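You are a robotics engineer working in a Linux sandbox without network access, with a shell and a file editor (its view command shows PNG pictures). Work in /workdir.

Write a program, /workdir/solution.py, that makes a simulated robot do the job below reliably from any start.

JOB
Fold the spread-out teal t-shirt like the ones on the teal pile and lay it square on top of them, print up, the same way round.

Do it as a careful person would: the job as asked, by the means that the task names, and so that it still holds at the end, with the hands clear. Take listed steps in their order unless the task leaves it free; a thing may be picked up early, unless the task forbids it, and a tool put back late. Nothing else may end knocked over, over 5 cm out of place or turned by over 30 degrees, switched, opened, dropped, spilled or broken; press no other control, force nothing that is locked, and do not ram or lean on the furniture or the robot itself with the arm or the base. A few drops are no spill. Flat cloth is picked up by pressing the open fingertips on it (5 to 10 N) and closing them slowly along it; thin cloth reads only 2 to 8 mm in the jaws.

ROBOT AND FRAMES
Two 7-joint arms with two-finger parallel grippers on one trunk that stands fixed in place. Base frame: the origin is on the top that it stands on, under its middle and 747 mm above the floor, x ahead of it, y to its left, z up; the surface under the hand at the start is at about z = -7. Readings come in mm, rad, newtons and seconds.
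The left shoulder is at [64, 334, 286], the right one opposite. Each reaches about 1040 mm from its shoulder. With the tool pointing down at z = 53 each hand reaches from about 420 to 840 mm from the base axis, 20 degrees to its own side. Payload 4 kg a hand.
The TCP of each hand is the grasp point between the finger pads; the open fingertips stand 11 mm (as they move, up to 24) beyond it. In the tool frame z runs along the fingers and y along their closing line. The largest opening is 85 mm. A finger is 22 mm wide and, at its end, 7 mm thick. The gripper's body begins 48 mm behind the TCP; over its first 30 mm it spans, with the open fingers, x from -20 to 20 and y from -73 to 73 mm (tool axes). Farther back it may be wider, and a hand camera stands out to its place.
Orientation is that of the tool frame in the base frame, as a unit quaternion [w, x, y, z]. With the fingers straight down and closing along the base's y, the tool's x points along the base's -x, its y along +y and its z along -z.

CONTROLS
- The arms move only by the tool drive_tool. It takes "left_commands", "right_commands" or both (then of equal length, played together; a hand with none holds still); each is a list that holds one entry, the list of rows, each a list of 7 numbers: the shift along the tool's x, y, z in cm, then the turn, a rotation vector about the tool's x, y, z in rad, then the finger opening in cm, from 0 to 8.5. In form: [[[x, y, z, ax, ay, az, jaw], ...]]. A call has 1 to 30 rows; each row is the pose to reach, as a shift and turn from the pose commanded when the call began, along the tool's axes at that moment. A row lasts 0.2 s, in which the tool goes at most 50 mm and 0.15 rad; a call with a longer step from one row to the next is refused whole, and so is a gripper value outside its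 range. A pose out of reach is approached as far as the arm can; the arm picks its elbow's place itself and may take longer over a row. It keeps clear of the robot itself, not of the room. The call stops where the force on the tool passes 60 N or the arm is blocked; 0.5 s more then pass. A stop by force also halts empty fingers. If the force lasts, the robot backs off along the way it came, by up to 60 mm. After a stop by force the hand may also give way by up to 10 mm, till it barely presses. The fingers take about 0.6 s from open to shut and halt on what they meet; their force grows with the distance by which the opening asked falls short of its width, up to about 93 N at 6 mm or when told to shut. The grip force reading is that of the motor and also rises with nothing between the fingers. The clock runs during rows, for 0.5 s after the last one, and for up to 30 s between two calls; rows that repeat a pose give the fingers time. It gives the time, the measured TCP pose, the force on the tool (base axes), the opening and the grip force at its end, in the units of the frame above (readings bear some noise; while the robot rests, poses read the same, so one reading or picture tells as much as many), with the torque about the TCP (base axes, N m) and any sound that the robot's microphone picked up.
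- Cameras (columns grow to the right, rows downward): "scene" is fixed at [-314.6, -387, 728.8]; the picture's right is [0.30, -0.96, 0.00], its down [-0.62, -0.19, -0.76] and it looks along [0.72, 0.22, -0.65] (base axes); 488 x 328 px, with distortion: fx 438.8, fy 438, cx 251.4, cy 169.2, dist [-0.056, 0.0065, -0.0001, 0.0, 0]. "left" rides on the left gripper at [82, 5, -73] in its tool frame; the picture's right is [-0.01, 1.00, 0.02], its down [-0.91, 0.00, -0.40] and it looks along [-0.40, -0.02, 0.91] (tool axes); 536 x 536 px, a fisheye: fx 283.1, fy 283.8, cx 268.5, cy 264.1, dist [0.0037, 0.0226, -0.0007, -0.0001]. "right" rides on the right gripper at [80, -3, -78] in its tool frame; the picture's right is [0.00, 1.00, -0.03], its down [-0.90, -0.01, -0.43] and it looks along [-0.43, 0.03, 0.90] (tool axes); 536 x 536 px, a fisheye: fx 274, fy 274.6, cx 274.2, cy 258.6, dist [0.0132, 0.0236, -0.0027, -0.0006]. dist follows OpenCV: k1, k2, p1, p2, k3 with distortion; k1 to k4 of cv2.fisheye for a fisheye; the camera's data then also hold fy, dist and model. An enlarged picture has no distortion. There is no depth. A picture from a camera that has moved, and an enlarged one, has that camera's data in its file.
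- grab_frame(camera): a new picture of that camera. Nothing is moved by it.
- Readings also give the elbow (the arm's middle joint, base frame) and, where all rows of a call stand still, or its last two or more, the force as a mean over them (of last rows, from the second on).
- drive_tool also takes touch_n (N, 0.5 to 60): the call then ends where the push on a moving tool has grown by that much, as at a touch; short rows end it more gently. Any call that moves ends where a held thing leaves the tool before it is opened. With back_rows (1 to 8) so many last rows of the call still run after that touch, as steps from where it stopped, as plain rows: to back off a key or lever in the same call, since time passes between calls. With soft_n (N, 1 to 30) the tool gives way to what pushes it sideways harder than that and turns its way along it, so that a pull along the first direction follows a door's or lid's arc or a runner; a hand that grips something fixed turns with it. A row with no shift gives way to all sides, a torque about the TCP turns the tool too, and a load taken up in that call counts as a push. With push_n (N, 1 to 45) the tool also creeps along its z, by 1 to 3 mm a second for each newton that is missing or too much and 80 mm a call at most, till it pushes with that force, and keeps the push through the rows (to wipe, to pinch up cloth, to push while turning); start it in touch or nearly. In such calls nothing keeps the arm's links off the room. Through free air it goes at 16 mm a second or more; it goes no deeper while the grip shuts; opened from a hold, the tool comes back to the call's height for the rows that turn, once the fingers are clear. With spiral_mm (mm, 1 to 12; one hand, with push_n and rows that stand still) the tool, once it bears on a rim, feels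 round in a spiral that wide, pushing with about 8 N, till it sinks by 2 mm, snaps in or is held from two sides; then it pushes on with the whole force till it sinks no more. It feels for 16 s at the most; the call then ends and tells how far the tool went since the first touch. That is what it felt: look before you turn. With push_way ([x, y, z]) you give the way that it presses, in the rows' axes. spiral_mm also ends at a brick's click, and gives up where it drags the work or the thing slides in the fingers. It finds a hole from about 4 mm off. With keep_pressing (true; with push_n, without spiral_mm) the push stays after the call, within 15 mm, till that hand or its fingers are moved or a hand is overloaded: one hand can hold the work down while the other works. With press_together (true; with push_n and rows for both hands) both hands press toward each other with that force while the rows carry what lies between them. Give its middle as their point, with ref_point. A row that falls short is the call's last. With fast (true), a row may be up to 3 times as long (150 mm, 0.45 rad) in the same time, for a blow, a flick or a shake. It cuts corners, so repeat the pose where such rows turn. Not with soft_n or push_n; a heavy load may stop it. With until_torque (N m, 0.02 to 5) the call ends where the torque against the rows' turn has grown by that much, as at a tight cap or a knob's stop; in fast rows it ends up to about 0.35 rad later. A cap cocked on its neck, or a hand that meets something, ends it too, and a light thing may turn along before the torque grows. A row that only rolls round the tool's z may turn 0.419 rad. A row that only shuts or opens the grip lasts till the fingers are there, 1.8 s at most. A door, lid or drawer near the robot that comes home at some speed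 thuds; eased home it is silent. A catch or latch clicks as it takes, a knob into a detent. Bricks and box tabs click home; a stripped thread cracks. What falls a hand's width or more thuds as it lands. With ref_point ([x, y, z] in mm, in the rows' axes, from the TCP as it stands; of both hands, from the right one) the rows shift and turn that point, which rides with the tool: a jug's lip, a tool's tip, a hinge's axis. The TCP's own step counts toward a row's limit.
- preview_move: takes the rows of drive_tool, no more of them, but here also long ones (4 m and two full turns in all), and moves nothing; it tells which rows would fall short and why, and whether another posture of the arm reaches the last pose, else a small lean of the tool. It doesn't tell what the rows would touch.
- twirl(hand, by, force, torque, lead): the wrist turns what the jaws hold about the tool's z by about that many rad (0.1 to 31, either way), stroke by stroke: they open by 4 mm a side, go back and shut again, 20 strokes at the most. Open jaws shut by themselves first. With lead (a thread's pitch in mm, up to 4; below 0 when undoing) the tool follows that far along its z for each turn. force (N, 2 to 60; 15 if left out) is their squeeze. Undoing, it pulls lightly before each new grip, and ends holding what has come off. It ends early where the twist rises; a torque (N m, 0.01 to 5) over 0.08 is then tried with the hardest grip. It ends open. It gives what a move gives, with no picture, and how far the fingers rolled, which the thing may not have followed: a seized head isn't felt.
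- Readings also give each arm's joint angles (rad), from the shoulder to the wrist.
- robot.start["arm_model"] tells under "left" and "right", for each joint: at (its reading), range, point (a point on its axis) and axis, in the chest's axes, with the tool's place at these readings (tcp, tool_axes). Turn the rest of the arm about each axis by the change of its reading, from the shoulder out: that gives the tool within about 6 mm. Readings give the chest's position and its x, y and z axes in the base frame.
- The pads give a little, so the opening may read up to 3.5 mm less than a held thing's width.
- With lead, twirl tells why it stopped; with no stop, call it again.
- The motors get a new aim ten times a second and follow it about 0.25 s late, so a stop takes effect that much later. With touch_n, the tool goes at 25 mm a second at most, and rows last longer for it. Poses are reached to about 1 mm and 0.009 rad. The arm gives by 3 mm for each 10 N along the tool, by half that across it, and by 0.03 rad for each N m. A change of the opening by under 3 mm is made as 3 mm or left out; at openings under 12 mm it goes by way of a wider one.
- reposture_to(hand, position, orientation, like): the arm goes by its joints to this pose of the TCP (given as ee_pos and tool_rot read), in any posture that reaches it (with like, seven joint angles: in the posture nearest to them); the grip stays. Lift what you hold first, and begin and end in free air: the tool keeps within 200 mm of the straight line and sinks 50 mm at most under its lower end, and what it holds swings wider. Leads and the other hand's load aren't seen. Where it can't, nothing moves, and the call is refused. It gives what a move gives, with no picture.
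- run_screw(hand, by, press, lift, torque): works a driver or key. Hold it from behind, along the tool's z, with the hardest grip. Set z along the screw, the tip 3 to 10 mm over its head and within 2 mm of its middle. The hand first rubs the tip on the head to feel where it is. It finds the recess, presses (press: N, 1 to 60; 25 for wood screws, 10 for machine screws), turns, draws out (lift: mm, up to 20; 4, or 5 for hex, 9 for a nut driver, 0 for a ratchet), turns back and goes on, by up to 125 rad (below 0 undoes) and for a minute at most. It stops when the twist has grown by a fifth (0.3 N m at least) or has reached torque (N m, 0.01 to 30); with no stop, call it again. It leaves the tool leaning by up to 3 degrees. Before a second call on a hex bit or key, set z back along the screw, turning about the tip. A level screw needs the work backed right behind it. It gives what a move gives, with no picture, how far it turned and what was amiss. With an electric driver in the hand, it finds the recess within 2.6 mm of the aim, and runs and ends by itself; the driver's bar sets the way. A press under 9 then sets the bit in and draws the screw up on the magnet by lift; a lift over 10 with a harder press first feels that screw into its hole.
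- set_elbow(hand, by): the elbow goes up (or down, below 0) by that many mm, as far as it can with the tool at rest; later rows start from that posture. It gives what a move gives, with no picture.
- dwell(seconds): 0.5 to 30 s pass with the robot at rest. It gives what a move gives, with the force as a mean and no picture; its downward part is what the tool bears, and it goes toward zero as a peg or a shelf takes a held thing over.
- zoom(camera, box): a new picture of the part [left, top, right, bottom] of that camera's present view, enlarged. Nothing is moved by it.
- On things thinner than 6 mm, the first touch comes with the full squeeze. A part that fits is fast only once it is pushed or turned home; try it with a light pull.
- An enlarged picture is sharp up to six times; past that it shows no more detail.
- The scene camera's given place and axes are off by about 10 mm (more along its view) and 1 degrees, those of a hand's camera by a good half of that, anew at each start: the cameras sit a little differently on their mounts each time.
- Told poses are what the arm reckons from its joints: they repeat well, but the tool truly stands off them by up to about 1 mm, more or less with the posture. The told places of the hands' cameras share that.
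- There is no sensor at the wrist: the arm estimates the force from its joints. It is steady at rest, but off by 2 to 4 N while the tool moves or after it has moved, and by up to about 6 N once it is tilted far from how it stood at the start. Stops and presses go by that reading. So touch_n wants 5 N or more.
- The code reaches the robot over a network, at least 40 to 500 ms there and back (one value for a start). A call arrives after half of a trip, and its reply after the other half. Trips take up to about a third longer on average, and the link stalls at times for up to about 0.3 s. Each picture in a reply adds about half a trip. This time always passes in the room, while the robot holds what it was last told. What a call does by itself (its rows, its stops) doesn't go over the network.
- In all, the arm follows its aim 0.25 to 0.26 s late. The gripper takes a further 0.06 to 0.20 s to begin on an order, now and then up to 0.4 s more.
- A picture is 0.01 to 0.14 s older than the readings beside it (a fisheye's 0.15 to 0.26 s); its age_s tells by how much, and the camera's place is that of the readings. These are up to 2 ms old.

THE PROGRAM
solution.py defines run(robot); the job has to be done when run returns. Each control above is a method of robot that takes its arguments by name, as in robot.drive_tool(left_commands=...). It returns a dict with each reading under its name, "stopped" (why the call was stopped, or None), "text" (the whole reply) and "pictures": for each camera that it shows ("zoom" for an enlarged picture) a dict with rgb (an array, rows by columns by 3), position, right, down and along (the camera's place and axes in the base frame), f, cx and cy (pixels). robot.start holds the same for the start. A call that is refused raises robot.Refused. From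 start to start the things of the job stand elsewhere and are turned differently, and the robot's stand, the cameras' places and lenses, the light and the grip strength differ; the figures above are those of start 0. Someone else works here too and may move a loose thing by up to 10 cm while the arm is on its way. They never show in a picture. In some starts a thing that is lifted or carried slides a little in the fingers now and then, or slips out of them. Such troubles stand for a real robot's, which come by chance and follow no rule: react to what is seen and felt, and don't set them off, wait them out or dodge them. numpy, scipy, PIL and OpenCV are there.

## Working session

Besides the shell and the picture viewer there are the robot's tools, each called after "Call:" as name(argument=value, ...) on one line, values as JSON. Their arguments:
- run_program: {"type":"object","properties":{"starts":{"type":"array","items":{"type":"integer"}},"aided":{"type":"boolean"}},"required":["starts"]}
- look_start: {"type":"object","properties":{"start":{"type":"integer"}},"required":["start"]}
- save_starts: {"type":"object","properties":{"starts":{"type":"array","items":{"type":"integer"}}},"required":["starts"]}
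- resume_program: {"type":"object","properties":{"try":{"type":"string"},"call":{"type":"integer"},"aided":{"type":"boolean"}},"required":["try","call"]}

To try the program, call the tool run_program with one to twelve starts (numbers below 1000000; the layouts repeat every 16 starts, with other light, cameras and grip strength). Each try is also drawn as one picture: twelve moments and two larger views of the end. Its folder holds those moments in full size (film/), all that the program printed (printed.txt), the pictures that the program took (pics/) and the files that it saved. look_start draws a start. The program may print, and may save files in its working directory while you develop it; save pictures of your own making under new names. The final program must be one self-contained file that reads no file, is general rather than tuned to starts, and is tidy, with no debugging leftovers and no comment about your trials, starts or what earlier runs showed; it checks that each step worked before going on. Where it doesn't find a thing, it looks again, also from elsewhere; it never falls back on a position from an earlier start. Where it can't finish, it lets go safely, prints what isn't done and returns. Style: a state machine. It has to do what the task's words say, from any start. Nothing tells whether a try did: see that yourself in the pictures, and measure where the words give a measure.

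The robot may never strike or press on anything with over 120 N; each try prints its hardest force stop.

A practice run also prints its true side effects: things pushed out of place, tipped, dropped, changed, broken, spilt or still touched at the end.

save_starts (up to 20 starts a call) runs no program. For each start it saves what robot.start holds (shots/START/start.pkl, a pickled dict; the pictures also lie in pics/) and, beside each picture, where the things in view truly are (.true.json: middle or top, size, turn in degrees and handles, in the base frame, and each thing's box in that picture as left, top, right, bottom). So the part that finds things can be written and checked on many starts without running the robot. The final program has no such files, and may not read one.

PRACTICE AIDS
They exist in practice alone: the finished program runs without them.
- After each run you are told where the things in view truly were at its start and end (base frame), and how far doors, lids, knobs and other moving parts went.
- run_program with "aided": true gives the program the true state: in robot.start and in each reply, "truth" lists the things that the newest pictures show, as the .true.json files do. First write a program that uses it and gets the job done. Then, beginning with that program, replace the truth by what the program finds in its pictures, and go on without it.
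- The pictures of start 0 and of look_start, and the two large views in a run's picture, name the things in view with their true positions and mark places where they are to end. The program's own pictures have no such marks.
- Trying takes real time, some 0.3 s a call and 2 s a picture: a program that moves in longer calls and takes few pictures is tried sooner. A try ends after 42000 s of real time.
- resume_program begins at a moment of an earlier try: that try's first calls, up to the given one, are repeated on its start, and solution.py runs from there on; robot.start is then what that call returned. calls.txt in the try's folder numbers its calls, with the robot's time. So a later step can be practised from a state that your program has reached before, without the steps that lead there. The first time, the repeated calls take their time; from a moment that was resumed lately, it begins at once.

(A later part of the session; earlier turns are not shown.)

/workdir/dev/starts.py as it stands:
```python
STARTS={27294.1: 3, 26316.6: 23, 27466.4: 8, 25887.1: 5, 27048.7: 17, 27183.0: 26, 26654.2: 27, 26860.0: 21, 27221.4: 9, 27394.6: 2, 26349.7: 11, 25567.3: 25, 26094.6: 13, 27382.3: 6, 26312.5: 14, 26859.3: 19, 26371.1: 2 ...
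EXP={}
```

```bash
cd /workdir && cat src/c_plan.py src/d_motion.py
```

```text
# ---------------------------------------------------------------- reach planning

class ArmModel:
    """One arm, elbow up, as a chain of balls."""

    # Centres in the tool frame and radii: fingers, knuckles, cameras, body and wrist.
    HAND = np.array([(0, 0, 0, 18), (0, 36, -52, 26), (0, -36, -52, 26), (88, 0, -85, 22),
                     (52, 22, -155, 26), (52, -22, -155, 26), (0, 0, -105, 40),
                     (0, 0, -155, 47), (0, 0, -205, 52), (0, 0, -260, 66), (0, 0, -310, 72)], float)
    FOREARM = np.linspace(0.17, 0.83, 5)
    UPPER_ARM = np.linspace(0.87, 0.0, 8)
    COLUMN = np.linspace(0.8, 0.1, 5)
    RADII = np.r_[HAND[:, 3], 60, [50] * 4, 68, [58] * 8, [60] * 5]

    def __init__(self, description, chest):
        joints = np.array(description["point"]) + chest
        self.shoulder = np.r_[joints[0, :2], joints[1, 2]]
        self.upper = norm(joints[3] - joints[1])
        self.fore = norm(joints[5] - joints[3])
        self.wrist_to_tcp = norm(np.array(description["tcp"]) + chest - joints[5])
        self.sense = np.sign(description["axis"][0][2])
        bent = description["range"][3][1]
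        self.nearest = np.sqrt(self.upper ** 2 + self.fore ** 2 + 2 * self.upper * self.fore * np.cos(bent))

    def skeleton(self, poses):
        """TCP, tool axes, wrist and elbow for each pose."""
        tcp, axes = tool_frames(poses)
        wrist = tcp - self.wrist_to_tcp * axes[:, :, 2]
        span = norm(wrist - self.shoulder)[:, None]
        out = (wrist - self.shoulder) / span
        span = np.clip(span, self.upper - self.fore + 1, self.upper + self.fore - 1)
        along = (self.upper ** 2 - self.fore ** 2 + span ** 2) / (2 * span)
        rise = UP - out * out[:, 2:]
        elbow = self.shoulder + along * out + np.sqrt(self.upper ** 2 - along ** 2) * rise / norm(rise)[:, None]
        return tcp, axes, wrist, elbow

    def azimuth(self, poses):
        return bearing(self.skeleton(poses)[2] - self.shoulder)

    def joints(self, pose):
        """The joint angles of the elbow-up posture."""
        _, axes, wrist, elbow = (part[0] for part in self.skeleton(pose))
        angles, frame = [], np.eye(3)
        for link in (elbow - self.shoulder, wrist - elbow, axes[:, 2]):
            link = frame.T @ link
            turn, bend = bearing(link), np.arctan2(norm(link[:2]), link[2])
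            straight = 0.0 if angles else self.azimuth(pose)[0]
            if abs(wrap(turn - straight)) > np.pi / 2:
                turn, bend = wrap(turn + np.pi), -bend
            frame = frame @ Rotation.from_euler("ZY", [turn, bend]).as_matrix()
            angles += [self.sense * turn, bend]
        return np.array(angles + [self.sense * bearing(-frame.T @ axes[:, 0])])

    def balls_and_strain(self, poses, gap):
        """Ball centres, and by how much (roughly in mm) each pose passes the arm's limits."""
        tcp, axes, wrist, elbow = self.skeleton(poses)
        balls = np.concatenate([
            tcp[:, None] + self.HAND[:, :3] @ axes.transpose(0, 2, 1),
            wrist[:, None] + self.FOREARM[:, None] * (elbow - wrist)[:, None],
            elbow[:, None],
            self.shoulder + self.UPPER_ARM[:, None] * (elbow - self.shoulder)[:, None],
            np.broadcast_to(self.shoulder * np.c_[np.ones((5, 2)), self.COLUMN], (len(tcp), 5, 3))], axis=1)
        span = norm(wrist - self.shoulder)
        roll = poses[:, 3] - bearing(wrist - self.shoulder)
        bend = np.arccos(np.clip(((wrist - elbow) * axes[:, :, 2]).sum(1) / norm(wrist - elbow), -1, 1))
        own = clearance(balls[:, :9], self.RADII[:9], balls[:, -13:], self.RADII[-13:])
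        return balls, excess(np.c_[self.nearest + 7 + gap - span, span - self.upper - self.fore + 3,
                                   100 * (abs(roll) - 2.8), 200 * (bend - 1.95), gap - own])


def clearance(balls, radii, others, other_radii):
    """The smallest gap between two sets of balls."""
    squares = (balls ** 2).sum(2)[:, :, None] + (others ** 2).sum(2)[:, None] - 2 * balls @ others.transpose(0, 2, 1)
    return (np.sqrt(excess(squares)) - radii[:, None] - other_radii).min(axis=(1, 2))


def beyond(fence, balls, radii):
    """How far each ball reaches out of a convex fence."""
    return (balls[..., :2] @ fence[:, :2].T + fence[:, 2]).max(2) + radii


class Planner:
    """Leans and routes the hands so that both arms reach their poses and stay clear of things."""

    # The camera mast between the arms: centres and radii.
    MAST = np.array([(0, 0, 35, 48), (20, 0, 110, 36), (-60, 0, 115, 45)]
                    + [(25 - 0.23 * z, 0, z, 36) for z in range(170, 800, 60)], float)

    def __init__(self, start):
        chest = np.array(start["chest position"])
        self.arms = [ArmModel(start["arm_model"][hand], chest) for hand in HANDS]
        self.bases = np.array([arm.shoulder[:2] for arm in self.arms])
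        self.low_fence = self.high_fence = None

    def work_around(self, points):
        """Keep the arms near these points: down low, off other things, and up high, off the room."""
        bases = np.vstack([self.bases + 45 * unit(angle) for angle in np.arange(8) * np.pi / 4])
        self.low_fence = ConvexHull(points).equations
        self.high_fence = ConvexHull(np.vstack([points, bases, bases - [200, 0]])).equations

    def unwound(self, pairs):
        """A path with whole turns taken off its headings, so that it begins within the wrists' range."""
        pairs = np.array(pairs, float)
        for k, arm in enumerate(self.arms):
            roll = pairs[0, k, 3] - arm.azimuth(pairs[0, k])[0]
            pairs[:, k, 3] += wrap(roll) - roll
        return pairs

    def strain(self, pairs, gap):
        """For pairs of poses (n, 2, 6): the amounts by which they break each limit."""
        parts, chains = [], []
        for arm, poses in zip(self.arms, pairs.transpose(1, 0, 2)):
            balls, own = arm.balls_and_strain(poses, gap)
            outer, radii = balls[:, :17], arm.RADII[:17]
            undersides = outer[..., 2] - radii
            astray = np.minimum(beyond(self.low_fence, outer, radii) - LOW_MARGIN, TALL_THINGS - undersides)
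            parts += [own, gap - clearance(outer, radii, self.MAST[None, :, :3], self.MAST[:, 3]),
                      beyond(self.high_fence, outer, radii).max(1) - HIGH_MARGIN, astray.max(1),
                      poses[:, 2] + 15 - undersides[:, 1:].min(1)]
            chains.append(balls)
        parts.append(gap - clearance(chains[0], ArmModel.RADII, chains[1], ArmModel.RADII))
        return excess(np.column_stack(parts))

    def relax(self, pairs, gap, steady=0.0, tilts=(0.0, 0.0)):
        """Adjust the leans along a path; returns the path and its cost.

        A path of several poses pinches at its second one. There both fingertips
        of a hand stay level, and steady weighs any change of that lean later on.
        The search begins with the hands taking on the given tilts along the way.
        """
        pairs = self.unwound(pairs)
        count = len(pairs)
        wanted = pairs[:, :, 4:].ravel()
        each = np.eye(count)
        rules = [np.eye(4 * count) * 10, np.kron(np.diff(each, axis=0), np.eye(4)) * 12]
        if count > 1:
            rules += [np.kron(each[1], np.diag([0, 600, 0, 600])),
                      np.kron(each[2:-1] - each[1], np.diag([steady, 0, steady, 0]))]
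        rules = np.vstack(rules)
        probes = np.zeros((5, 1, 2, 6))
        probes[1:, 0, :, 4:] = 0.01 * np.eye(4).reshape(4, 2, 2)
        change = np.kron(np.clip(np.linspace(-0.4, 2.4, count), 0, 1), [0, tilts[0], 0, tilts[1]])
        best = pairs.copy(), np.inf
        for damping in np.geomspace(300, 30000, 16):
            pairs[:, :, 4:] = (wanted + change).reshape(count, 2, 2)
            strain = self.strain((pairs + probes).reshape(-1, 2, 6), gap).reshape(5, count, -1)
            cost = np.sqrt(((strain[0] ** 2).sum() + ((rules @ change) ** 2).sum()) / count) + strain[0].max()
            if cost < best[1]:
                best = pairs.copy(), cost
            if cost < 0.1:
                break
            slopes = (strain[1:] - strain[0]).transpose(1, 0, 2) / 0.01
            hessian = rules.T @ rules
            gradient = hessian @ change + np.einsum("nij,nj->ni", slopes, strain[0]).ravel()
            for i, slope in enumerate(slopes):
                hessian[4 * i:4 * i + 4, 4 * i:4 * i + 4] += slope @ slope.T
            change -= np.clip(np.linalg.solve(hessian + damping * np.eye(4 * count), gradient), -0.15, 0.15)
        return best

    def plans(self, sketches, steady):
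        """Leaned paths that the arms may be able to follow, the easiest first."""
        def plan(sketch, tilts, level):
            return *self.relax(sketch, WORK_GAPS[level], steady, tilts), sketch, tilts, level

        queue = []
        for tilts, sketch in product(product((0.0, 0.5, -0.5), repeat=2), sketches):
            entry = plan(sketch, tilts, 0)
            if all(abs(entry[0] - other[0]).max() > 0.2 or entry[1] < other[1] - 3 for other in queue):
                queue.append(entry)
        for _ in range(10):
            queue = sorted((entry for entry in queue if entry[1] < 45), key=lambda entry: entry[1])
            if not queue:
                return
            path, _, sketch, tilts, level = queue.pop(0)
            yield path
            if level + 1 < len(WORK_GAPS):
                queue.append(plan(sketch, tilts, level + 1))

    def to_polar(self, pairs):
        """Poses with the distance and the direction from each hand's own base in place of x and y."""
        out = pairs[..., :2] - self.bases
        return np.concatenate([norm(out)[..., None], bearing(out)[..., None], pairs[..., 2:]], axis=-1)

    def from_polar(self, pairs):
        out = pairs[..., :1] * np.stack([np.cos(pairs[..., 1]), np.sin(pairs[..., 1])], axis=-1)
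        return np.concatenate([self.bases + out, pairs[..., 2:]], axis=-1)

    def route(self, start, goal):
        """Waypoints through free air, by two corners at which each hand may draw back toward its base."""
        ends = self.to_polar(np.array([start, goal]))
        homes = ends * [0, 0, 0, 1, 0, 0] + [[220, -0.3, 330, -0.3, 0, 0], [220, 0.3, 330, 0.3, 0, 0]]
        homes[..., 3] -= ends[..., 1]
        shares = np.array(list(product((0.15, 0.55, 1.0), repeat=4))).reshape(-1, 2, 2, 1)
        corners = np.concatenate([[np.linspace(*ends, 4)[1:3]], ends + shares * (homes - ends)])
        blend = excess(1 - abs(np.linspace(0, 3, 19)[:, None] - np.arange(4)))
        floor = np.minimum(ends[..., 2].min(0), 130)
        dice = np.random.default_rng(0)
        for scale in np.geomspace(1.5, 0.3, 10):
            paths = self.from_polar(np.einsum("sk,kij->sij", blend[:, ::3], ends)
                                    + np.einsum("sk,nkij->nsij", blend[:, 1:3], corners))
            strain = self.strain(paths.reshape(-1, 2, 6), ROUTE_GAP).reshape(len(paths), len(blend), -1)
            strain = excess(strain - strain[:, [0, -1]].max(1, keepdims=True) * blend[:, ::3].sum(1)[:, None])
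            effort = ((np.diff(paths, axis=1) * [1, 1, 1, 200, 600, 600]) ** 2).sum(axis=(1, 2, 3))
            costs = (strain ** 2).sum(axis=(1, 2)) + (excess(floor - paths[..., 2]) ** 2).sum(axis=(1, 2))
            best = (costs + 0.002 * effort).argmin()
            if costs[best] < 20:
                break
            nudges = dice.normal(size=(60, 2, 2, 6)) * (dice.random((60, 2, 2, 6)) < 0.25)
            nudges[0] = 0
            corners = corners[best] + scale * nudges * [40, 0.12, 40, 0.3, 0.1, 0.1]
        if strain[best].max() > ROUTE_GAP:
            raise Trouble("there is no clear way for the arms")
        return paths[best, 1:]


def side_fold_path(frame, side, pinches, drag, table, turns):
    """Pinch a side's fold line, lift it inward till the flap hangs, and lay it back down.

    A pinch is given by its s, its t and the height of its lift.
    """
    outward = side * frame.axes[1]
    hands = []
    for (s, t, height), turn in zip(pinches, turns):
        profile = [(0, HOVER, 0), (0, 0, 0), (-0.3 * height, 0.55 * height, 0), (-0.92 * height, height, 0),
                   (-0.45 * height, 0.5 * height, 0.1), (-14, 24, 0.2), (drag, 13, 0.2), (drag + 10, HOVER, 0.1)]
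        hands.append([hand_pose(frame.to_base([s, t + side * shift]), table + z, frame.heading + turn, lean * outward)
                      for shift, z, lean in profile])
    path = np.stack(hands, axis=1)
    # The hands keep their distance, since the cloth between them doesn't stretch.
    apart = path[..., :3] - path[..., :3].mean(1, keepdims=True)
    path[..., :3] -= apart * (1 - norm(apart[0, 0]) / norm(apart))[..., None]
    return path


OVER_PILE = 9           # the station of a stacking path at which the laying begins


def stacking_path(strip, spread, hang, table, pile, pile_top, bases, turns):
    """Pinch across the strip, lift it, and lay it on the pile from the collar's end back.

    The origins of strip and pile are the middle of the fold, before and after.
    While the strip hangs, the hands turn its edges inward, so that they don't unroll.
    """
    high = pile_top + hang + 25
    over = pile.to_base([hang + 4, 0])
    # Each station: place, height, share of the way to the pile, and share of the inward turn.
    stations = [(strip.origin, z, 0, tuck) for z, tuck in
                ((table + HOVER, 0), (table, 0), (table + hang / 2, 0.6), (high - 15, 1))]
    for share in np.linspace(0, 1, 7)[1:-1]:
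        place = strip.origin + share * (over - strip.origin)
        for base in bases:
            place[0] = max(place[0], base[0] + np.sqrt(excess(200 ** 2 - (place[1] - base[1]) ** 2)))
        stations.append((place, high, share, 1))
    stations.append((over, high, 1, 1))
    for s, z, tuck in ((hang - 2, hang - 6, 1), (122, 126, 0.9), (92, 100, 0.8), (58, 72, 0.5),
                       (25, 45, 0.2), (2, 32, 0), (0, 20, 0), (15, HOVER - 10, 0)):
        stations.append((pile.to_base([s, 0]), pile_top + z, 1, tuck))
    path = []
    for place, z, share, tuck in stations:
        heading = strip.heading + share * wrap(pile.heading - strip.heading) - np.pi / 2
        path.append([hand_pose(place + (spread - 4 * tuck) * outward, z, heading + turn, (0.1 + 0.15 * tuck) * outward)
                     for outward, turn in zip((-unit(heading), unit(heading)), turns)])


def patting_path(pile, height, parked, turn):
    """Pat a pile's middle and its fold with the right hand, while the left one stays parked."""
    profile = [(spot, z) for spot in PAT_SPOTS for z in (35, 0, 35)]
    profile[0], profile[-1] = (PAT_SPOTS[0], HOVER), (PAT_SPOTS[-1], HOVER)
    return np.array([[parked, hand_pose(pile.to_base(spot), height + z, pile.heading - np.pi / 2 + turn)]
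                     for spot, z in profile])


# ---------------------------------------------------------------- moving

class Arms:
    """Drives both hands together and keeps track of what they were told."""

    def __init__(self, robot):
        self.robot, self.reply = robot, robot.start
        self.planner = Planner(robot.start)
        self.jaws = np.minimum(self.read("gripper_width"), OPEN)
        self.poses = self.measured()

    def read(self, name):
        return np.array([self.reply[f"{hand}_{name}"] for hand in HANDS], float)

    def measured(self):
        """The measured poses, their headings counted the way the wrists are wound."""
        poses = np.array([pose_of(*told) for told in zip(self.read("ee_pos"), self.read("tool_rot"))])
        for arm, pose, joints in zip(self.planner.arms, poses, self.read("joint angles")):
            wound = arm.azimuth(pose)[0] + arm.sense * (joints[6] + joints[4] * np.cos(joints[5]))
            pose[3] = wound + wrap(pose[3] - wound)
        return poses

    def rows(self, steps, jaws):
        """The arguments of drive_tool for a list of pose pairs."""
        commands = {}
        for k, hand in enumerate(HANDS):
            (origin,), (basis,) = tool_frames(self.poses[k])
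            tcp, axes = tool_frames(steps[:, k])
            turns = Rotation.from_matrix(basis.T @ axes).as_rotvec()
            opening = np.full(len(steps), jaws[k] / 10)
            commands[f"{hand}_commands"] = [np.c_[(tcp - origin) @ basis / 10, turns, opening].tolist()]
        return commands

    def spaced(self, waypoints, shift, turn):
        """Even steps from the present poses through the waypoints."""
        steps = [self.poses]
        for goal in np.array(waypoints, float):
            last = steps[-1]
            goal[:, 3] = last[:, 3] + wrap(goal[:, 3] - last[:, 3])
            travel = norm(tool_frames(goal)[0] - tool_frames(last)[0]).max() / shift
            swing = (abs(goal - last)[:, 3] + norm((goal - last)[:, 4:])).max() / turn
            steps += list(np.linspace(last, goal, int(max(travel, swing)) + 2)[1:])
        return np.array(steps[1:])

    def follow(self, waypoints, speed=230.0, jaws=None):
        """Go through the waypoints; raises Trouble where the arms stop short."""
        jaws = self.jaws if jaws is None else np.broadcast_to(np.array(jaws, float), 2)
        steps = self.spaced(waypoints, speed * ROW_TIME, 0.145)
        for first in range(0, len(steps), MAX_ROWS):
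            part = steps[first:first + MAX_ROWS]
            self.reply = self.robot.drive_tool(**self.rows(part, jaws))
            self.poses, self.jaws = part[-1], jaws
            measured = self.measured()
            short = "out of reach" in self.reply["text"]
            if self.reply["stopped"] or short or norm((measured - self.poses)[:, :3]).max() > 8:
                self.poses = measured
                if self.reply["stopped"] or norm((measured - part[-1])[:, :3]).max() > 12:
                    raise Trouble(self.reply["stopped"] or "a pose was out of reach")

    def can_follow(self, waypoints):
        steps = self.spaced(waypoints, 1000.0, 1.0)
        return "short by" not in self.robot.preview_move(**self.rows(steps, self.jaws))["text"]

    def settle(self):
        self.reply = self.robot.dwell(seconds=0.5)

    def travel(self, goal, jaws=None):
        """Go to a pair of poses through free air, with the elbows up at the end."""
        goal = self.planner.unwound([goal])[0]
        for _ in range(2):
            route = self.planner.route(self.poses, goal)
            try:
                self.follow(route, jaws=jaws)
                break
            except Trouble:
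                self.raise_elbows(5)
        else:
            self.reposture(goal)
            self.follow([goal], jaws=jaws)
        self.raise_elbows(90)

    def reposture(self, goal):
        """Have the robot find its own way for each hand that is not at the goal."""
        for k, (hand, arm, pose) in enumerate(zip(HANDS, self.planner.arms, goal)):
            if norm((pose - self.poses[k]) * [1, 1, 1, 100, 300, 300]) < 15:
                continue
            (tcp,), (axes,) = tool_frames(pose)
            turn = np.roll(Rotation.from_matrix(axes).as_quat(), 1)
            self.reply = self.robot.reposture_to(hand=hand, position=(tcp + 30 * UP).tolist(),
                                                 orientation=turn.tolist(), like=arm.joints(pose).tolist())
            self.poses = self.measured()

    def raise_elbows(self, allowed_swing):
        """Bring back up each elbow that has swung to a side."""
        for k, (hand, arm) in enumerate(zip(HANDS, self.planner.arms)):
            if norm(arm.skeleton(self.poses[k])[3][0] - self.read("elbow")[k]) > allowed_swing:
                with suppress(self.robot.Refused):
                    self.reply = self.robot.set_elbow(hand=hand, by=150.0)

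    def press(self, force):
        """Let the fingertips creep down until they bear on the cloth; returns whether they do."""
        along = tool_frames(self.poses)[1][:, :, 2]
        idle = -(self.read("wrist_force") * along).sum(1)
        push = float(force + np.clip(idle.mean() - 1, -2, 3))
        for _ in range(4):
            self.reply = self.robot.drive_tool(**self.rows(np.array([self.poses] * 7), self.jaws), push_n=push)
            borne = -(self.read("wrist_force") * along).sum(1) - idle
            self.poses = self.poses.copy()
            self.poses[:, :3] = self.measured()[:, :3] + 0.3 * excess(borne)[:, None] * along
            if (borne + idle).min() > push - 2.2:
                return True
        return False

    def shut(self):
        self.follow([self.poses, self.poses], jaws=0.0)

    def holding(self):
        return (self.jaws == 0) & (self.read("gripper_width") > EMPTY_JAWS)

    def let_go(self, clear):
        """Open a little, draw the fingers out of the cloth and go on to the clear poses."""
        self.follow([self.poses, self.poses, drawn_back(self.poses, 22), clear], speed=160, jaws=RELEASE_JAWS)
```

```bash
cd /workdir && cat src/e_job.py; cat dev/mk.sh dev/hooks.py dev/x.py
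```

```text
# ---------------------------------------------------------------- the job

class State(Enum):
    SEARCH = auto()
    CALIBRATE = auto()
    MEASURE_PILE = auto()
    INSPECT = auto()
    FOLD_SIDE = auto()
    LIFT = auto()
    LAY = auto()
    SMOOTH = auto()
    VERIFY = auto()
    RECOVER = auto()
    GIVE_UP = auto()
    DONE = auto()


class Job:
    def __init__(self, robot):
        self.robot, self.arms = robot, Arms(robot)
        self.planner = self.arms.planner
        self.troubles = (Trouble, robot.Refused, ValueError)
        self.camera_error = np.zeros(6)
        self.cloth_z = 0.0              # height of flat cloth, as seen
        self.table = None               # height of the fingertips on the table, as felt
        self.scale = None               # of the shirt, against SHIRT
        self.view = None                # the latest view from above
        self.shirt_at = self.pile_at = self.shirt = self.pile = None
        self.shirt_confirmed = False    # whether a second look found the shirt unmoved
        self.places = np.zeros((0, 2))
        self.folds = {1: 0, -1: 0}
        self.open_sides = [1, -1]
        self.pleats = []                # the jaws' openings on a pinch of one layer
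        self.path = None
        self.regripped = self.on_pile = False
        self.setbacks = []

    def run(self):
        steps = {State.SEARCH: self.search, State.CALIBRATE: self.calibrate,
                 State.MEASURE_PILE: self.measure_pile, State.INSPECT: self.inspect,
                 State.FOLD_SIDE: self.fold_side, State.LIFT: self.lift, State.LAY: self.lay,
                 State.SMOOTH: self.smooth, State.VERIFY: self.verify,
                 State.RECOVER: self.recover, State.GIVE_UP: self.give_up}
        state = State.SEARCH
        while state is not State.DONE:
            try:
                state = steps[state]()
            except self.troubles as trouble:
                print(f"{state.name}: {trouble}")
                self.setbacks.append(str(trouble))
                stuck = self.setbacks.count(str(trouble)) >= MAX_REPEATS or len(self.setbacks) >= MAX_SETBACKS
                state = State.GIVE_UP if stuck else State.RECOVER

    def next_look(self):
        """The state that finds out the first thing that is not known."""
        if self.shirt_at is None or self.pile_at is None:
            return State.SEARCH
        if self.scale is None:
            return State.CALIBRATE
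        return State.MEASURE_PILE if self.pile is None else State.INSPECT

    # Looking

    def picture(self, camera):
        return self.robot.grab_frame(camera=camera)["pictures"][camera]

    def snap(self, middle, plane):
        return TopView(self.picture("right"), self.camera_error, middle, plane)

    def look(self, spot, height, rolls=np.linspace(-2.1, 2.1, 7), offset=(0, 0)):
        """Hold the right hand's camera over a spot, with the left hand drawn back, and take a picture."""
        left_base, right_base = self.planner.bases
        # From close by, it is the camera rather than the fingers that should be above the spot.
        back = 10 + 0.4 * (LOOK_HEIGHT - height)
        pairs = []
        for roll, swing, left_roll in product(rolls, np.linspace(-1.2, 1.2, 7), (-1.8, 0.0, 1.8)):
            heading = bearing(spot + offset - right_base) + roll
            pairs.append([hand_pose(left_base + 215 * unit(swing), LOOK_HEIGHT, swing + left_roll),
                          hand_pose(spot + offset - back * unit(heading), self.cloth_z + height, heading)])
        pairs = np.array(pairs)
        effort = norm((pairs - self.arms.poses)[..., :4] * [1, 1, 0, 150]).sum(1)
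        best = (self.planner.strain(pairs, ROUTE_GAP).sum(1) + 0.01 * effort).argmin()
        self.arms.travel(self.planner.relax([pairs[best]], WORK_GAPS[1])[0][0])
        self.arms.settle()
        self.view = self.snap(spot, self.cloth_z + (4 if any(self.folds.values()) else 0))
        return self.view

    def survey_pile(self):
        """Find the pile's height from two views of its print, and its outline from straight above."""
        aside = 130 * unit(bearing(self.shirt_at - self.pile_at))
        views = [self.look(self.pile_at, PILE_LOOK_HEIGHT, offset=offset) for offset in (aside, (0, 0))]
        flames = [view.flame_near(self.pile_at) for view in views]
        if not all(flames):
            raise Trouble("no print shows on the pile")
        flame = crossing(views, [found.origin for found in flames])
        patches = TopView(views[1].picture, self.camera_error, flame, flame[2] - 10, 250.0).patches()
        patches = [patch for patch in patches if patch.whole and norm(patch.middle - flame[:2]) < 90]
        if not patches or not 8 < flame[2] - self.cloth_z < 150:
            raise Trouble("the two views of the pile don't agree")
        return measure_pile(patches[0], Frame(flame[:2], flames[1].heading), flame[2])

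    def fence_in(self, places):
        """Add places to those that the arms may work at."""
        self.places = np.vstack([self.places, places])
        self.planner.work_around(self.places)

    # Handling

    def approach(self, sketches, opening, steady):
        """Go above the start of the easiest path that the arms can follow, and return that path."""
        for path in self.planner.plans(sketches, steady):
            self.arms.travel(path[0], jaws=opening)
            self.arms.raise_elbows(60)
            if self.arms.can_follow(path[1:]):
                return path
        raise Trouble("the arms can't reach this fold")

    def take_hold(self, path):
        """Pinch the cloth at the start of the path."""
        self.arms.follow([drawn_back(path[1], 22 if self.table is None else 13)], speed=170)
        if not self.arms.press(PRESS_N + min(len(self.setbacks), 2)):
            raise Trouble("the fingers did not find the table")
        if self.table is None:
            path[:, :, 2] += self.note_table()
        view = self.snap(self.arms.poses[1, :2], self.cloth_z + 3)
        if view.differs_from(self.shirt.patch) and not self.shirt_confirmed:
            raise Trouble("the shirt has moved")
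        self.arms.shut()
        if not self.arms.holding().all():
            raise Trouble("the cloth was not caught")

    def note_table(self):
        """Tie the heights that were seen to the table that is felt; returns their change."""
        self.table = (self.arms.measured()[:, 2] - 10 * np.sin(norm(self.arms.poses[:, 4:]))).mean() - 2
        change = self.table + 2 - self.cloth_z
        self.cloth_z += change
        self.pile.top += change
        self.camera_error[:3] += change * self.view.axes[:, 2]
        return change

    def carry(self, waypoints, speed):
        self.arms.follow(waypoints, speed)
        if not self.arms.holding().all():
            raise Trouble("the cloth slipped out of the fingers")

    def put_down(self):
        """Lower whatever is held onto what is below it, let go and lift the hands clear."""
        poses, floor = self.arms.poses.copy(), self.cloth_z
        if self.arms.holding().any():
            self.on_pile = self.pile is not None and norm(poses[:, :2].mean(0) - self.pile_at) < 130
            floor = self.pile.top if self.on_pile else floor
            poses[:, 2] = np.minimum(poses[:, 2], floor + 40)
            with suppress(*self.troubles):
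                self.arms.follow([poses], speed=80)
        if poses[:, 2].min() < floor + HOVER or not self.arms.jaws.all():
            self.arms.let_go(drawn_back(self.arms.poses, HOVER))

    # States

    def search(self):
        """Find the shirt and the pile by their prints, looking wherever a camera shows teal."""
        pictures = {camera: self.picture(camera) for camera in ("scene", *HANDS)}
        hints = {camera: TopView(picture, np.zeros(6), (300, 0), 0.0, 800.0, 4.0).patches()
                 for camera, picture in pictures.items()}
        near = sorted(hints["left"] + hints["right"], key=lambda patch: -patch.area)
        near = [patch for patch in near if patch.area > 4000 and patch.middle[0] < FARTHEST]
        self.planner.work_around(np.vstack([self.places, self.planner.bases, 0.8 * self.arms.poses[:, :2]]
                                           + [patch.outline for patch in near]))
        spots = [patch.middle for patch in near + hints["scene"] if patch.middle[0] < FARTHEST]
        spots += [np.array([FARTHEST / 2, y]) for y in (-150, -450, 150, 450)]
        visited = []
        while self.shirt_at is None or self.pile_at is None:
            if not spots:
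                raise Trouble("the shirt was not found" if self.shirt_at is None else "the pile was not found")
            spot = spots.pop(0)
            known = [place for place in (self.shirt_at, self.pile_at) if place is not None]
            if any(norm(spot - p) < 25 for p in visited) or any(norm(spot - p) < 230 for p in known):
                continue
            visited.append(spot)
            with suppress(*self.troubles):
                for patch in self.look(spot, LOOK_HEIGHT).garments():
                    if patch.is_long and norm(patch.middle - spot) < 150:
                        self.shirt_at = patch.middle
                    elif patch.whole and not patch.is_long:
                        self.pile_at = patch.middle
                    else:
                        spots.insert(0, patch.middle)
        return self.next_look()

    def calibrate(self):
        """Learn how the right hand's camera sits, from views of the flat shirt from opposite sides."""
        middle, self.shirt_at = self.shirt_at, None
        outward = bearing(middle - self.planner.bases[1])
        roll = np.copysign(1.3, self.arms.poses[1, 3] - outward)
        sightings = []
        for turn, shift, lower in ((roll, 30, 0), (roll, -130, 0), (-roll, -50, 30)):
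            view = self.look(middle, LOOK_HEIGHT - lower, [turn], shift * unit(outward))
            sightings.append((view, view.shirt()))
        error, height, scale, misfit = calibrate(sightings, self.cloth_z)
        if misfit > 4 + len(self.setbacks):
            raise Trouble("the views of the shirt don't agree")
        self.camera_error, self.cloth_z, self.scale, self.shirt_at = error, height, scale, middle
        self.places = sightings[-1][1].outline
        return self.next_look()

    def measure_pile(self):
        try:
            self.pile = self.survey_pile()
        finally:
            self.pile_at = None if self.pile is None else self.pile.frame.origin
        self.fence_in(self.pile.surroundings)
        return self.next_look()

    def inspect(self):
        """Look at the shirt and decide what it needs next."""
        spot, self.shirt_at = self.shirt_at, None
        for higher in (0, 30, 60):
            patch = self.look(spot, LOOK_HEIGHT + higher).shirt()
            if patch.whole and norm(patch.middle - spot) < 110:
                break
            spot = patch.middle
        self.shirt_confirmed = self.shirt is not None and norm(patch.middle - self.shirt.patch.middle) < 5
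        self.shirt, self.shirt_at = Shirt(patch, self.scale), patch.middle
        self.fence_in(self.shirt.frame.to_base(SHIRT * self.scale * [1, 0.8]))
        self.open_sides = [side for side in (1, -1)
                           if self.shirt.reach(side).max() > self.pile.size[1] / 2 + MAX_STICK_OUT]
        if self.shirt.collar - self.shirt.hem < 0.8 * SHIRT_LENGTH * self.scale[0]:
            raise Trouble("the shirt lies crumpled")
        if any(self.folds[side] >= MAX_FOLDS for side in self.open_sides):
            raise Trouble("a side won't stay folded")
        return State.FOLD_SIDE if self.open_sides else State.LIFT

    def fold_side(self):
        """Fold one side, sleeve and all, under the body."""
        shirt, frame = self.shirt, self.shirt.frame
        side, drag = self.open_sides[0], P['drag']
        along = np.array([shirt.hem + 25, shirt.collar - 48])
        across = self.pile.size[1] / 2 - SECOND_FOLD_INSETS
        if len(self.open_sides) == 2:
            # The first fold can be drawn taut, and takes the shirt away from the nearer arm's base.
            base = min(self.planner.bases, key=lambda base: norm(base - self.shirt_at))
            away = unit(bearing(self.shirt_at - base)) @ frame.axes[1]
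            side = 1 if away > 0 else -1
            drag = 45 + abs(away) * np.clip(335 - norm(base - self.shirt_at), 0, 60)
            across = self.pile.size[1] / 2 - FIRST_FOLD_INSETS
            self.fence_in(frame.to_base(SHIRT * self.scale * [1, 0.5] + [0, side * drag]))
        across = np.minimum(across, np.interp(along, shirt.stations, shirt.reach(side)) - SIDE_JAWS / 2)
        flap = SHIRT[:, 1].max() * self.scale[1] - across[1] - 3
        pinches = np.c_[along, side * across, [P['hem'] * flap, flap]]
        path = self.approach([side_fold_path(frame, side, pinches[::order], drag, self.cloth_z - 2, turns)
                              for order, *turns in product((1, -1), (0, np.pi), (0, np.pi))], SIDE_JAWS, 15.0)
        self.take_hold(path)
        self.folds[side] += 1
        self.pleats += list(self.arms.read("gripper_width"))
        # Even after a slip the rest of the path is the tidiest way down; the next look tells how it went.
        for part, speed in ((path[2:4], 140), (path[4:-1], 120)):
            with suppress(Trouble):
                self.arms.follow(part, speed)
        self.arms.let_go(path[-1])
        return State.INSPECT

    def lift(self):
        """Lift the strip by its middle, so that it hangs in half, and bring it over the pile."""
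        shirt, pile = self.shirt, self.pile
        left, right = shirt.reach(1), shirt.reach(-1)
        slope, offset = np.polyfit(shirt.stations, (left - right) / 2, 1)
        middle = (shirt.hem + shirt.collar) / 2 + 3
        strip = Frame(shirt.frame.to_base([middle, offset + slope * middle]), shirt.frame.heading + slope)
        spread = max(np.interp(middle, shirt.stations, left + right) / 2 - STACK_INSET, 48)
        length = shirt.collar - middle - STACK_JAWS / 2
        target = Frame(pile.frame.to_base([pile.size[0] / 2 + 4 - length, 0]), pile.frame.heading)
        self.path = self.approach([stacking_path(strip, spread, length + 4, self.table, target, pile.top + 5,
                                                 self.planner.bases, turns)
                                   for turns in product((0, np.pi), repeat=2)], STACK_JAWS, 40.0)
        self.take_hold(self.path)
        layers = self.arms.read("gripper_width").min() / np.percentile(self.pleats, 30)
        if layers < TWO_LAYERS and not self.regripped:
            self.regripped = True
            self.arms.follow([self.arms.poses] * 2, jaws=STACK_JAWS)
            raise Trouble("only the top layer was caught")
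        self.carry(self.path[2:OVER_PILE + 1], 140)
        return State.LAY

    def lay(self):
        """See that the pile is where it was, or follow it, and lay the shirt on it."""
        pile, path = self.pile, self.path[OVER_PILE:]
        for station in (OVER_PILE, OVER_PILE - 1, OVER_PILE - 2):
            if station < OVER_PILE:
                self.carry([self.path[station]], 140)
            flame = self.snap(self.pile_at, pile.top).flame_near(self.pile_at)
            if flame:
                break
        else:
            self.pile = self.pile_at = None
            raise Trouble("the pile is out of sight")
        frame = pile.frame_with(flame)
        if norm(frame.origin - pile.frame.origin) > 10 or abs(frame.heading - pile.frame.heading) > 0.12:
            moved = carried_along(path, pile.frame, frame)
            pile.frame, self.pile_at = frame, frame.origin
            self.fence_in(pile.surroundings)
            path = next(filter(self.arms.can_follow, self.planner.plans([moved], 40.0)), None)
            if path is None:
                raise Trouble("the pile has moved out of reach")
        self.carry(path[:-1], 100)
        self.on_pile = True
        self.arms.let_go(path[-1])
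        return State.SMOOTH

    def smooth(self):
        """See that the shirt has stayed on the pile, and pat it flat."""
        if not self.look(self.pile_at, PILE_LOOK_HEIGHT).flame_near(self.pile_at):
            raise Trouble("no print shows on the pile")
        path = self.approach([patting_path(self.pile.frame, self.pile.top + PAT_HEIGHT, self.arms.poses[0], turn)
                              for turn in (0, np.pi)], STACK_JAWS, 0.0)
        self.arms.follow(path[1:], speed=80)
        return State.VERIFY

    def verify(self):
        """Measure the pile again: it should be higher, and otherwise the same."""
        old, new = self.pile, self.survey_pile()
        overhang = abs(old.frame.to_local(new.frame.to_base(new.outline))).max(0) - old.size / 2
        faults = {"the shirt is not on the pile": new.top - old.top < 8,
                  "the shirt is not square on the pile": abs(wrap(new.frame.heading - old.frame.heading)) > 0.2,
                  "the shirt overhangs the pile": overhang[0] > MAX_MISMATCH,
                  "cloth sticks out at a side": overhang[1] > MAX_STICK_OUT,
                  "the collar is not in the middle": norm(new.flame.origin - old.flame.origin) > MAX_MISMATCH}
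        found = [fault for fault, is_there in faults.items() if is_there]
        print("Not done: " + "; ".join(found) if found else "The shirt lies folded on the pile.")
        return State.DONE

    def recover(self):
        self.put_down()
        return State.VERIFY if self.on_pile else self.next_look()

    def give_up(self):
        with suppress(*self.troubles):
            self.put_down()
        left = "shown to lie neatly" if self.on_pile else "folded and laid" if self.open_sides else "laid"
        print(f"Not done: the shirt is not {left} on the pile ({self.setbacks[-1]}).")
        return State.DONE


def run(robot):
    Job(robot).run()
cd /workdir; cat src/[a-e]_*.py dev/hooks.py dev/starts.py "$@" > solution.py; python3 -c "import solution"

# ======== development hooks ========
import time, pickle, sys
P={"jaw":54}
np.set_printoptions(precision=3,suppress=True,linewidth=200)
import builtins,traceback
def print(*a):
    with open('log.txt','a') as f: builtins.print(*a,file=f)
    if sys._getframe(1).f_code.co_qualname.startswith('Job.'): builtins.print(*a)
class Spy:
    def __init__(s,r): s.r=r; s.start=r.start; s.Refused=r.Refused; s.n=0; s.t0=time.time()
    def __getattr__(s,name):
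        def call(**kw):
            s.n+=1
            try: l=getattr(s.r,name)(**kw)
            except s.r.Refused as e: print('#',s.n,name,'REFUSED',e); raise
            f=sys._getframe(1); who=f.f_code.co_name+'<'+f.f_back.f_code.co_name
            if name in('drive_tool','set_elbow','reposture_to'):
                print(f"#{s.n} {who} t{l['clock']} r{time.time()-s.t0:.0f}",' | '.join(f"{np.round(l[h+'_ee_pos']).astype(int).tolist()} Fz{l[h+'_wrist_force'][2]} w{l[h+'_gripper_width']} g{l[h+'_grip_force']} q{np.round(l[h+'_joint angles'],1).tolist()}".replace(', ',',') for h in HANDS))
                for line in l['text'].split('\n'):
                    if not line.startswith(('left_','right_','clock','chest','left joints','right joints')): print('   !!',line)
            if name=='preview_move': print('PREVIEW',l['text'][:400])
            if name=='grab_frame' and l.get('truth'):
                for t in l['truth']:
                    if t['name']=='teal t-shirt': print('   TRUTH',t['own_corners'],t['neck'],t['top_z'],t['centre'],t['lies_open'])
                    if t['name'].startswith('folded') and t['centre'][2]>16: print('   TPILE',t['centre'],t['yaw'])
            return l
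        return call
_n=[0]; _st=['']
_init=TopView.__init__
def _tv(self,*a,**k):
    _init(self,*a,**k); _n[0]+=1
    if self.step<2:
        im=np.clip(self.rgb,0,255).astype('u1')
        for f in self.flames():
            p=(f.origin-self.xy[0,0])/self.step; cv2.circle(im,tuple(p.astype(int)),1,(255,0,255),-1)
        cv2.imwrite(f'tv{_n[0]:02d}_{_st[0]}.png',im.transpose(1,0,2)[::-1,::-1,::-1])
TopView.__init__=_tv
_verify=Job.verify
def _v(self):
    r=_verify(self)
    if r is State.DONE:
        pic=self.robot.grab_frame(camera='right')['pictures']['right']; P=self.pile
        S,T=np.meshgrid(np.arange(130,-130,-.5),np.arange(130,-130,-.5),indexing='ij')
        v=TopView.__new__(TopView); v.place,v.axes=camera_frame(pic,self.camera_error); v.height=P.top+12
        c,rr,_=pixels_of(pic,v.rays(P.frame.to_base(np.dstack([S,T]))))
        im=cv2.remap(pic["rgb"],c,rr,cv2.INTER_CUBIC)
        cv2.rectangle(im,(260-163,260-178),(260+163,260+178),(255,0,255),1); cv2.imwrite('end.png',im[...,::-1])
        try:
            v=P.frame.axes[1]
            goal=self.arms.poses.copy(); goal[0]=hand_pose(P.frame.origin+190*v+20*P.frame.axes[0],self.table+30,bearing(-v),0.95*v); goal[1,2]+=60
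            if self.planner.strain(goal[None],10).max()>3: goal=self.planner.relax([goal],10)[0][0]
            self.arms.travel(goal); self.robot.dwell(seconds=.5)
            pic=self.robot.grab_frame(camera='left')['pictures']['left']
            place,axes=camera_frame(pic,np.zeros(6))
            S,Z=np.meshgrid(np.arange(-150,150,.6),np.arange(150,-150,-.6))
            X=np.dstack([P.frame.to_base(np.dstack([S,0*S])),Z+self.table])
            c,rr,_=pixels_of(pic,(X-place)@axes.T); cv2.imwrite("side.png",cv2.remap(pic["rgb"],c,rr,cv2.INTER_CUBIC)[...,::-1])
        except Exception as e: print('side view failed',e)
    return r
Job.verify=_v
def _dump(name):
    f=getattr(Job,name)
    def g(self):
        _st[0]=name; print('==',name,'after call',self.robot.n)
        try: r=f(self)
        except ValueError: print(traceback.format_exc()); raise
        if name=='calibrate': print('CAL',self.camera_error,self.cloth_z,self.scale)
        if name=='inspect':
            print("SHIRT", self.shirt.frame.origin, np.degrees(self.shirt.frame.heading), self.shirt.hem, self.shirt.collar)
            for side in (1, -1): print("   ", side, self.shirt.reach(side).round())
        return r
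    setattr(Job,name,g)
for n_ in ('search','calibrate','measure_pile','inspect','fold_side','lift','lay','verify','recover'): _dump(n_)
_sp=Job.survey_pile
def _s(self):
    p=_sp(self); print('PILE',p.frame.origin,np.degrees(p.frame.heading),p.size,p.flame,p.top)
    if self.pile:
        o=self.pile.frame.to_local(p.frame.to_base(p.outline)); f=self.pile.frame.to_local(p.frame.to_base(p.flame.origin))
        print('END',o.min(0).round(),o.max(0).round(),'flame',f.round(),round(np.degrees(p.frame.heading+p.flame.heading-self.pile.frame.heading)),'dz',round(p.top-self.pile.top))
    return p
Job.survey_pile=_s
_pl=Planner.plans
def _p(self,*a):
    t=time.process_time()
    for path in _pl(self,*a):
        print('PLAN',round(time.process_time()-t,1),round(self.strain(path,10).max()),path[1].round(2).tolist(), path[-2, :, 4:].round(2).tolist()); yield path
Planner.plans=_p
def run(robot):
    n=STARTS.get(round(robot.start['pictures']['left']['f']+robot.start['pictures']['right']['cx']*7+robot.start['pictures']['right']['cy']*91,1)); P.update(EXP.get(n) or EXP.get('any',[{}])[int(robot.start['pictures']['right']['cy']*9973)%len(EXP.get('any',[0]))]); print('PARAM',n,P)
    try: Job(Spy(robot)).run()
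    except Exception as e: print(traceback.format_exc()); builtins.print('FAILED',repr(e))
EXP={'any':[dict(jaw=52.0),dict(jaw=57.0)]}
```

```bash
cd /workdir && cat dev/sf.py dev/st.py dev/sheet.py; echo "EXP={'any':[dict(hem=.7,drag=15.),dict(hem=.7,drag=6.)]}" > dev/x.py; sh dev/mk.sh dev/x.py; ls runs | tail -30
```

```text
import sys,re,numpy as np
for d in sys.argv[1:]:
    t=open(d+'/log.txt').read()
    parts=t.split('SHIRT')[1:]
    out=[]
    for k,p in enumerate(parts):
        r=[np.array(x.split(),float) for x in re.findall(r'^ +-?1 \[(.*)\]',p,re.M)[:2]]
        w=[re.findall(r' w([\d.]+)',l) for l in p.split('\n') if re.match(r'#\d+ follow<(shut|fold_side)',l)]
        if k: out.append(' '.join('open' if x.max()>150 else str(x[[1,4,8,11,14]].astype(int).tolist()).replace(',','') for x in r))
        if w and k<len(parts)-1: out.append('w'+'/'.join(w[0])+'>'+'/'.join(w[-1]))
    print(d[5:].replace('start',''),' | '.join(out))
import sys,re,numpy as np
for d in sys.argv[1:]:
    t=open(d+'/log.txt').read(); i=t.rfind('SHIRT')
    r=[np.array(x.split(),float) for x in re.findall(r'^ +-?1 \[(.*)\]',t[i:],re.M)[:2]]
    pl=re.findall(r'^PLAN (.*)',t[i:],re.M)
    if not pl: print(d,'-'); continue
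    a=eval(pl[-1][pl[-1].index('[['):].replace(']] [[',']],[['))
    w=[re.findall(r' w([\d.]+)',l) for l in t[i:].split('\n') if re.match(r'#\d+ (follow<(pinch|stack|carry|lift|lay))',l)]
    f=[re.findall(r'Fz([-\d.]+)',l) for l in t[i:].split('\n') if re.match(r'#\d+ (press|follow<pinch)',l)]
    P=eval(re.search(r'PARAM \S+ (.*)',t)[1])
    print(d[9:],*P.values(),'L',r[0][[1,8,14]].astype(int),'R',r[1][[1,8,14]].astype(int),'pitch',a[0][0][4],a[0][1][4],'w',*['/'.join(x) for x in w[-1:]],'F',*['/'.join(x) for x in f[-1:]])
    for m in re.finditer(r'^END.*',t,re.M):
        tr=re.findall(r'TRUTH (\[\[.*\]\]) (\[.*?\]) (\S+) (\[.*\]) (\S+)',t[:m.start()]); tp=re.findall(r'TPILE (\[.*\]) (\S+)',t[:m.start()]); x=''
        if tr:
            c,n,top,mid,lo=map(eval,tr[-1]); p,a=map(eval,tp[-1]); a=np.radians(a+90); R=np.array([[np.cos(a),np.sin(a),0],[-np.sin(a),np.cos(a),0],[0,0,1]])
            q=((np.array(c+[n,mid])-p-[0,0,10])@R.T).round().astype(int)
            x=f"hem {q[0]}{q[1]} slv {q[2,:2]}{q[3,:2]} neck {q[4]} mid {q[5]} top {top-p[2]-10:.0f}"
        print('     ',re.sub(r'\[ ','[',re.sub(r' +',' ',m[0][4:].replace('.','')+' '+x)))
import sys,glob,cv2,numpy as np
W=int(sys.argv[1]); cells=[]
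for d in sys.argv[2:]:
    fs=(sorted(glob.glob(d+'/tv*_inspect.png'))[-1:] or [d+'/x'])+[d+'/end.png',d+'/side.png']
    ims=[]
    for f in fs:
        im=cv2.imread(f) if glob.glob(f) else np.zeros((520,520,3),'u1')
        if 'tv' in f: im=im[70:-70,70:-70]
        im=cv2.resize(im,(W,W),interpolation=cv2.INTER_AREA); im=np.clip(im*(120/np.median(im[W*2//5:W*3//5,W*2//5:W*3//5,1]+1e-3)),0,255).astype('u1')
        if not ims: cv2.putText(im,d[5:],(4,14),0,.5,(0,0,255),2)
        ims.append(im)
    cells.append(np.hstack(ims))
if len(cells)%2: cells.append(0*cells[0])
cv2.imwrite('pics/m.png',np.vstack([np.hstack(cells[i:i+2]) for i in range(0,len(cells),2)]))
021_start37
021_start38
021_start39
021_start42
021_start44
021_start47
022_start24
022_start39
022_start48
022_start49
022_start50
022_start51
022_start52
022_start53
022_start54
022_start57
022_start58
022_start59
023_start0
023_start1
023_start11
023_start12
023_start13
023_start2
023_start3
023_start5
023_start6
023_start7
023_start8
023_start9
```

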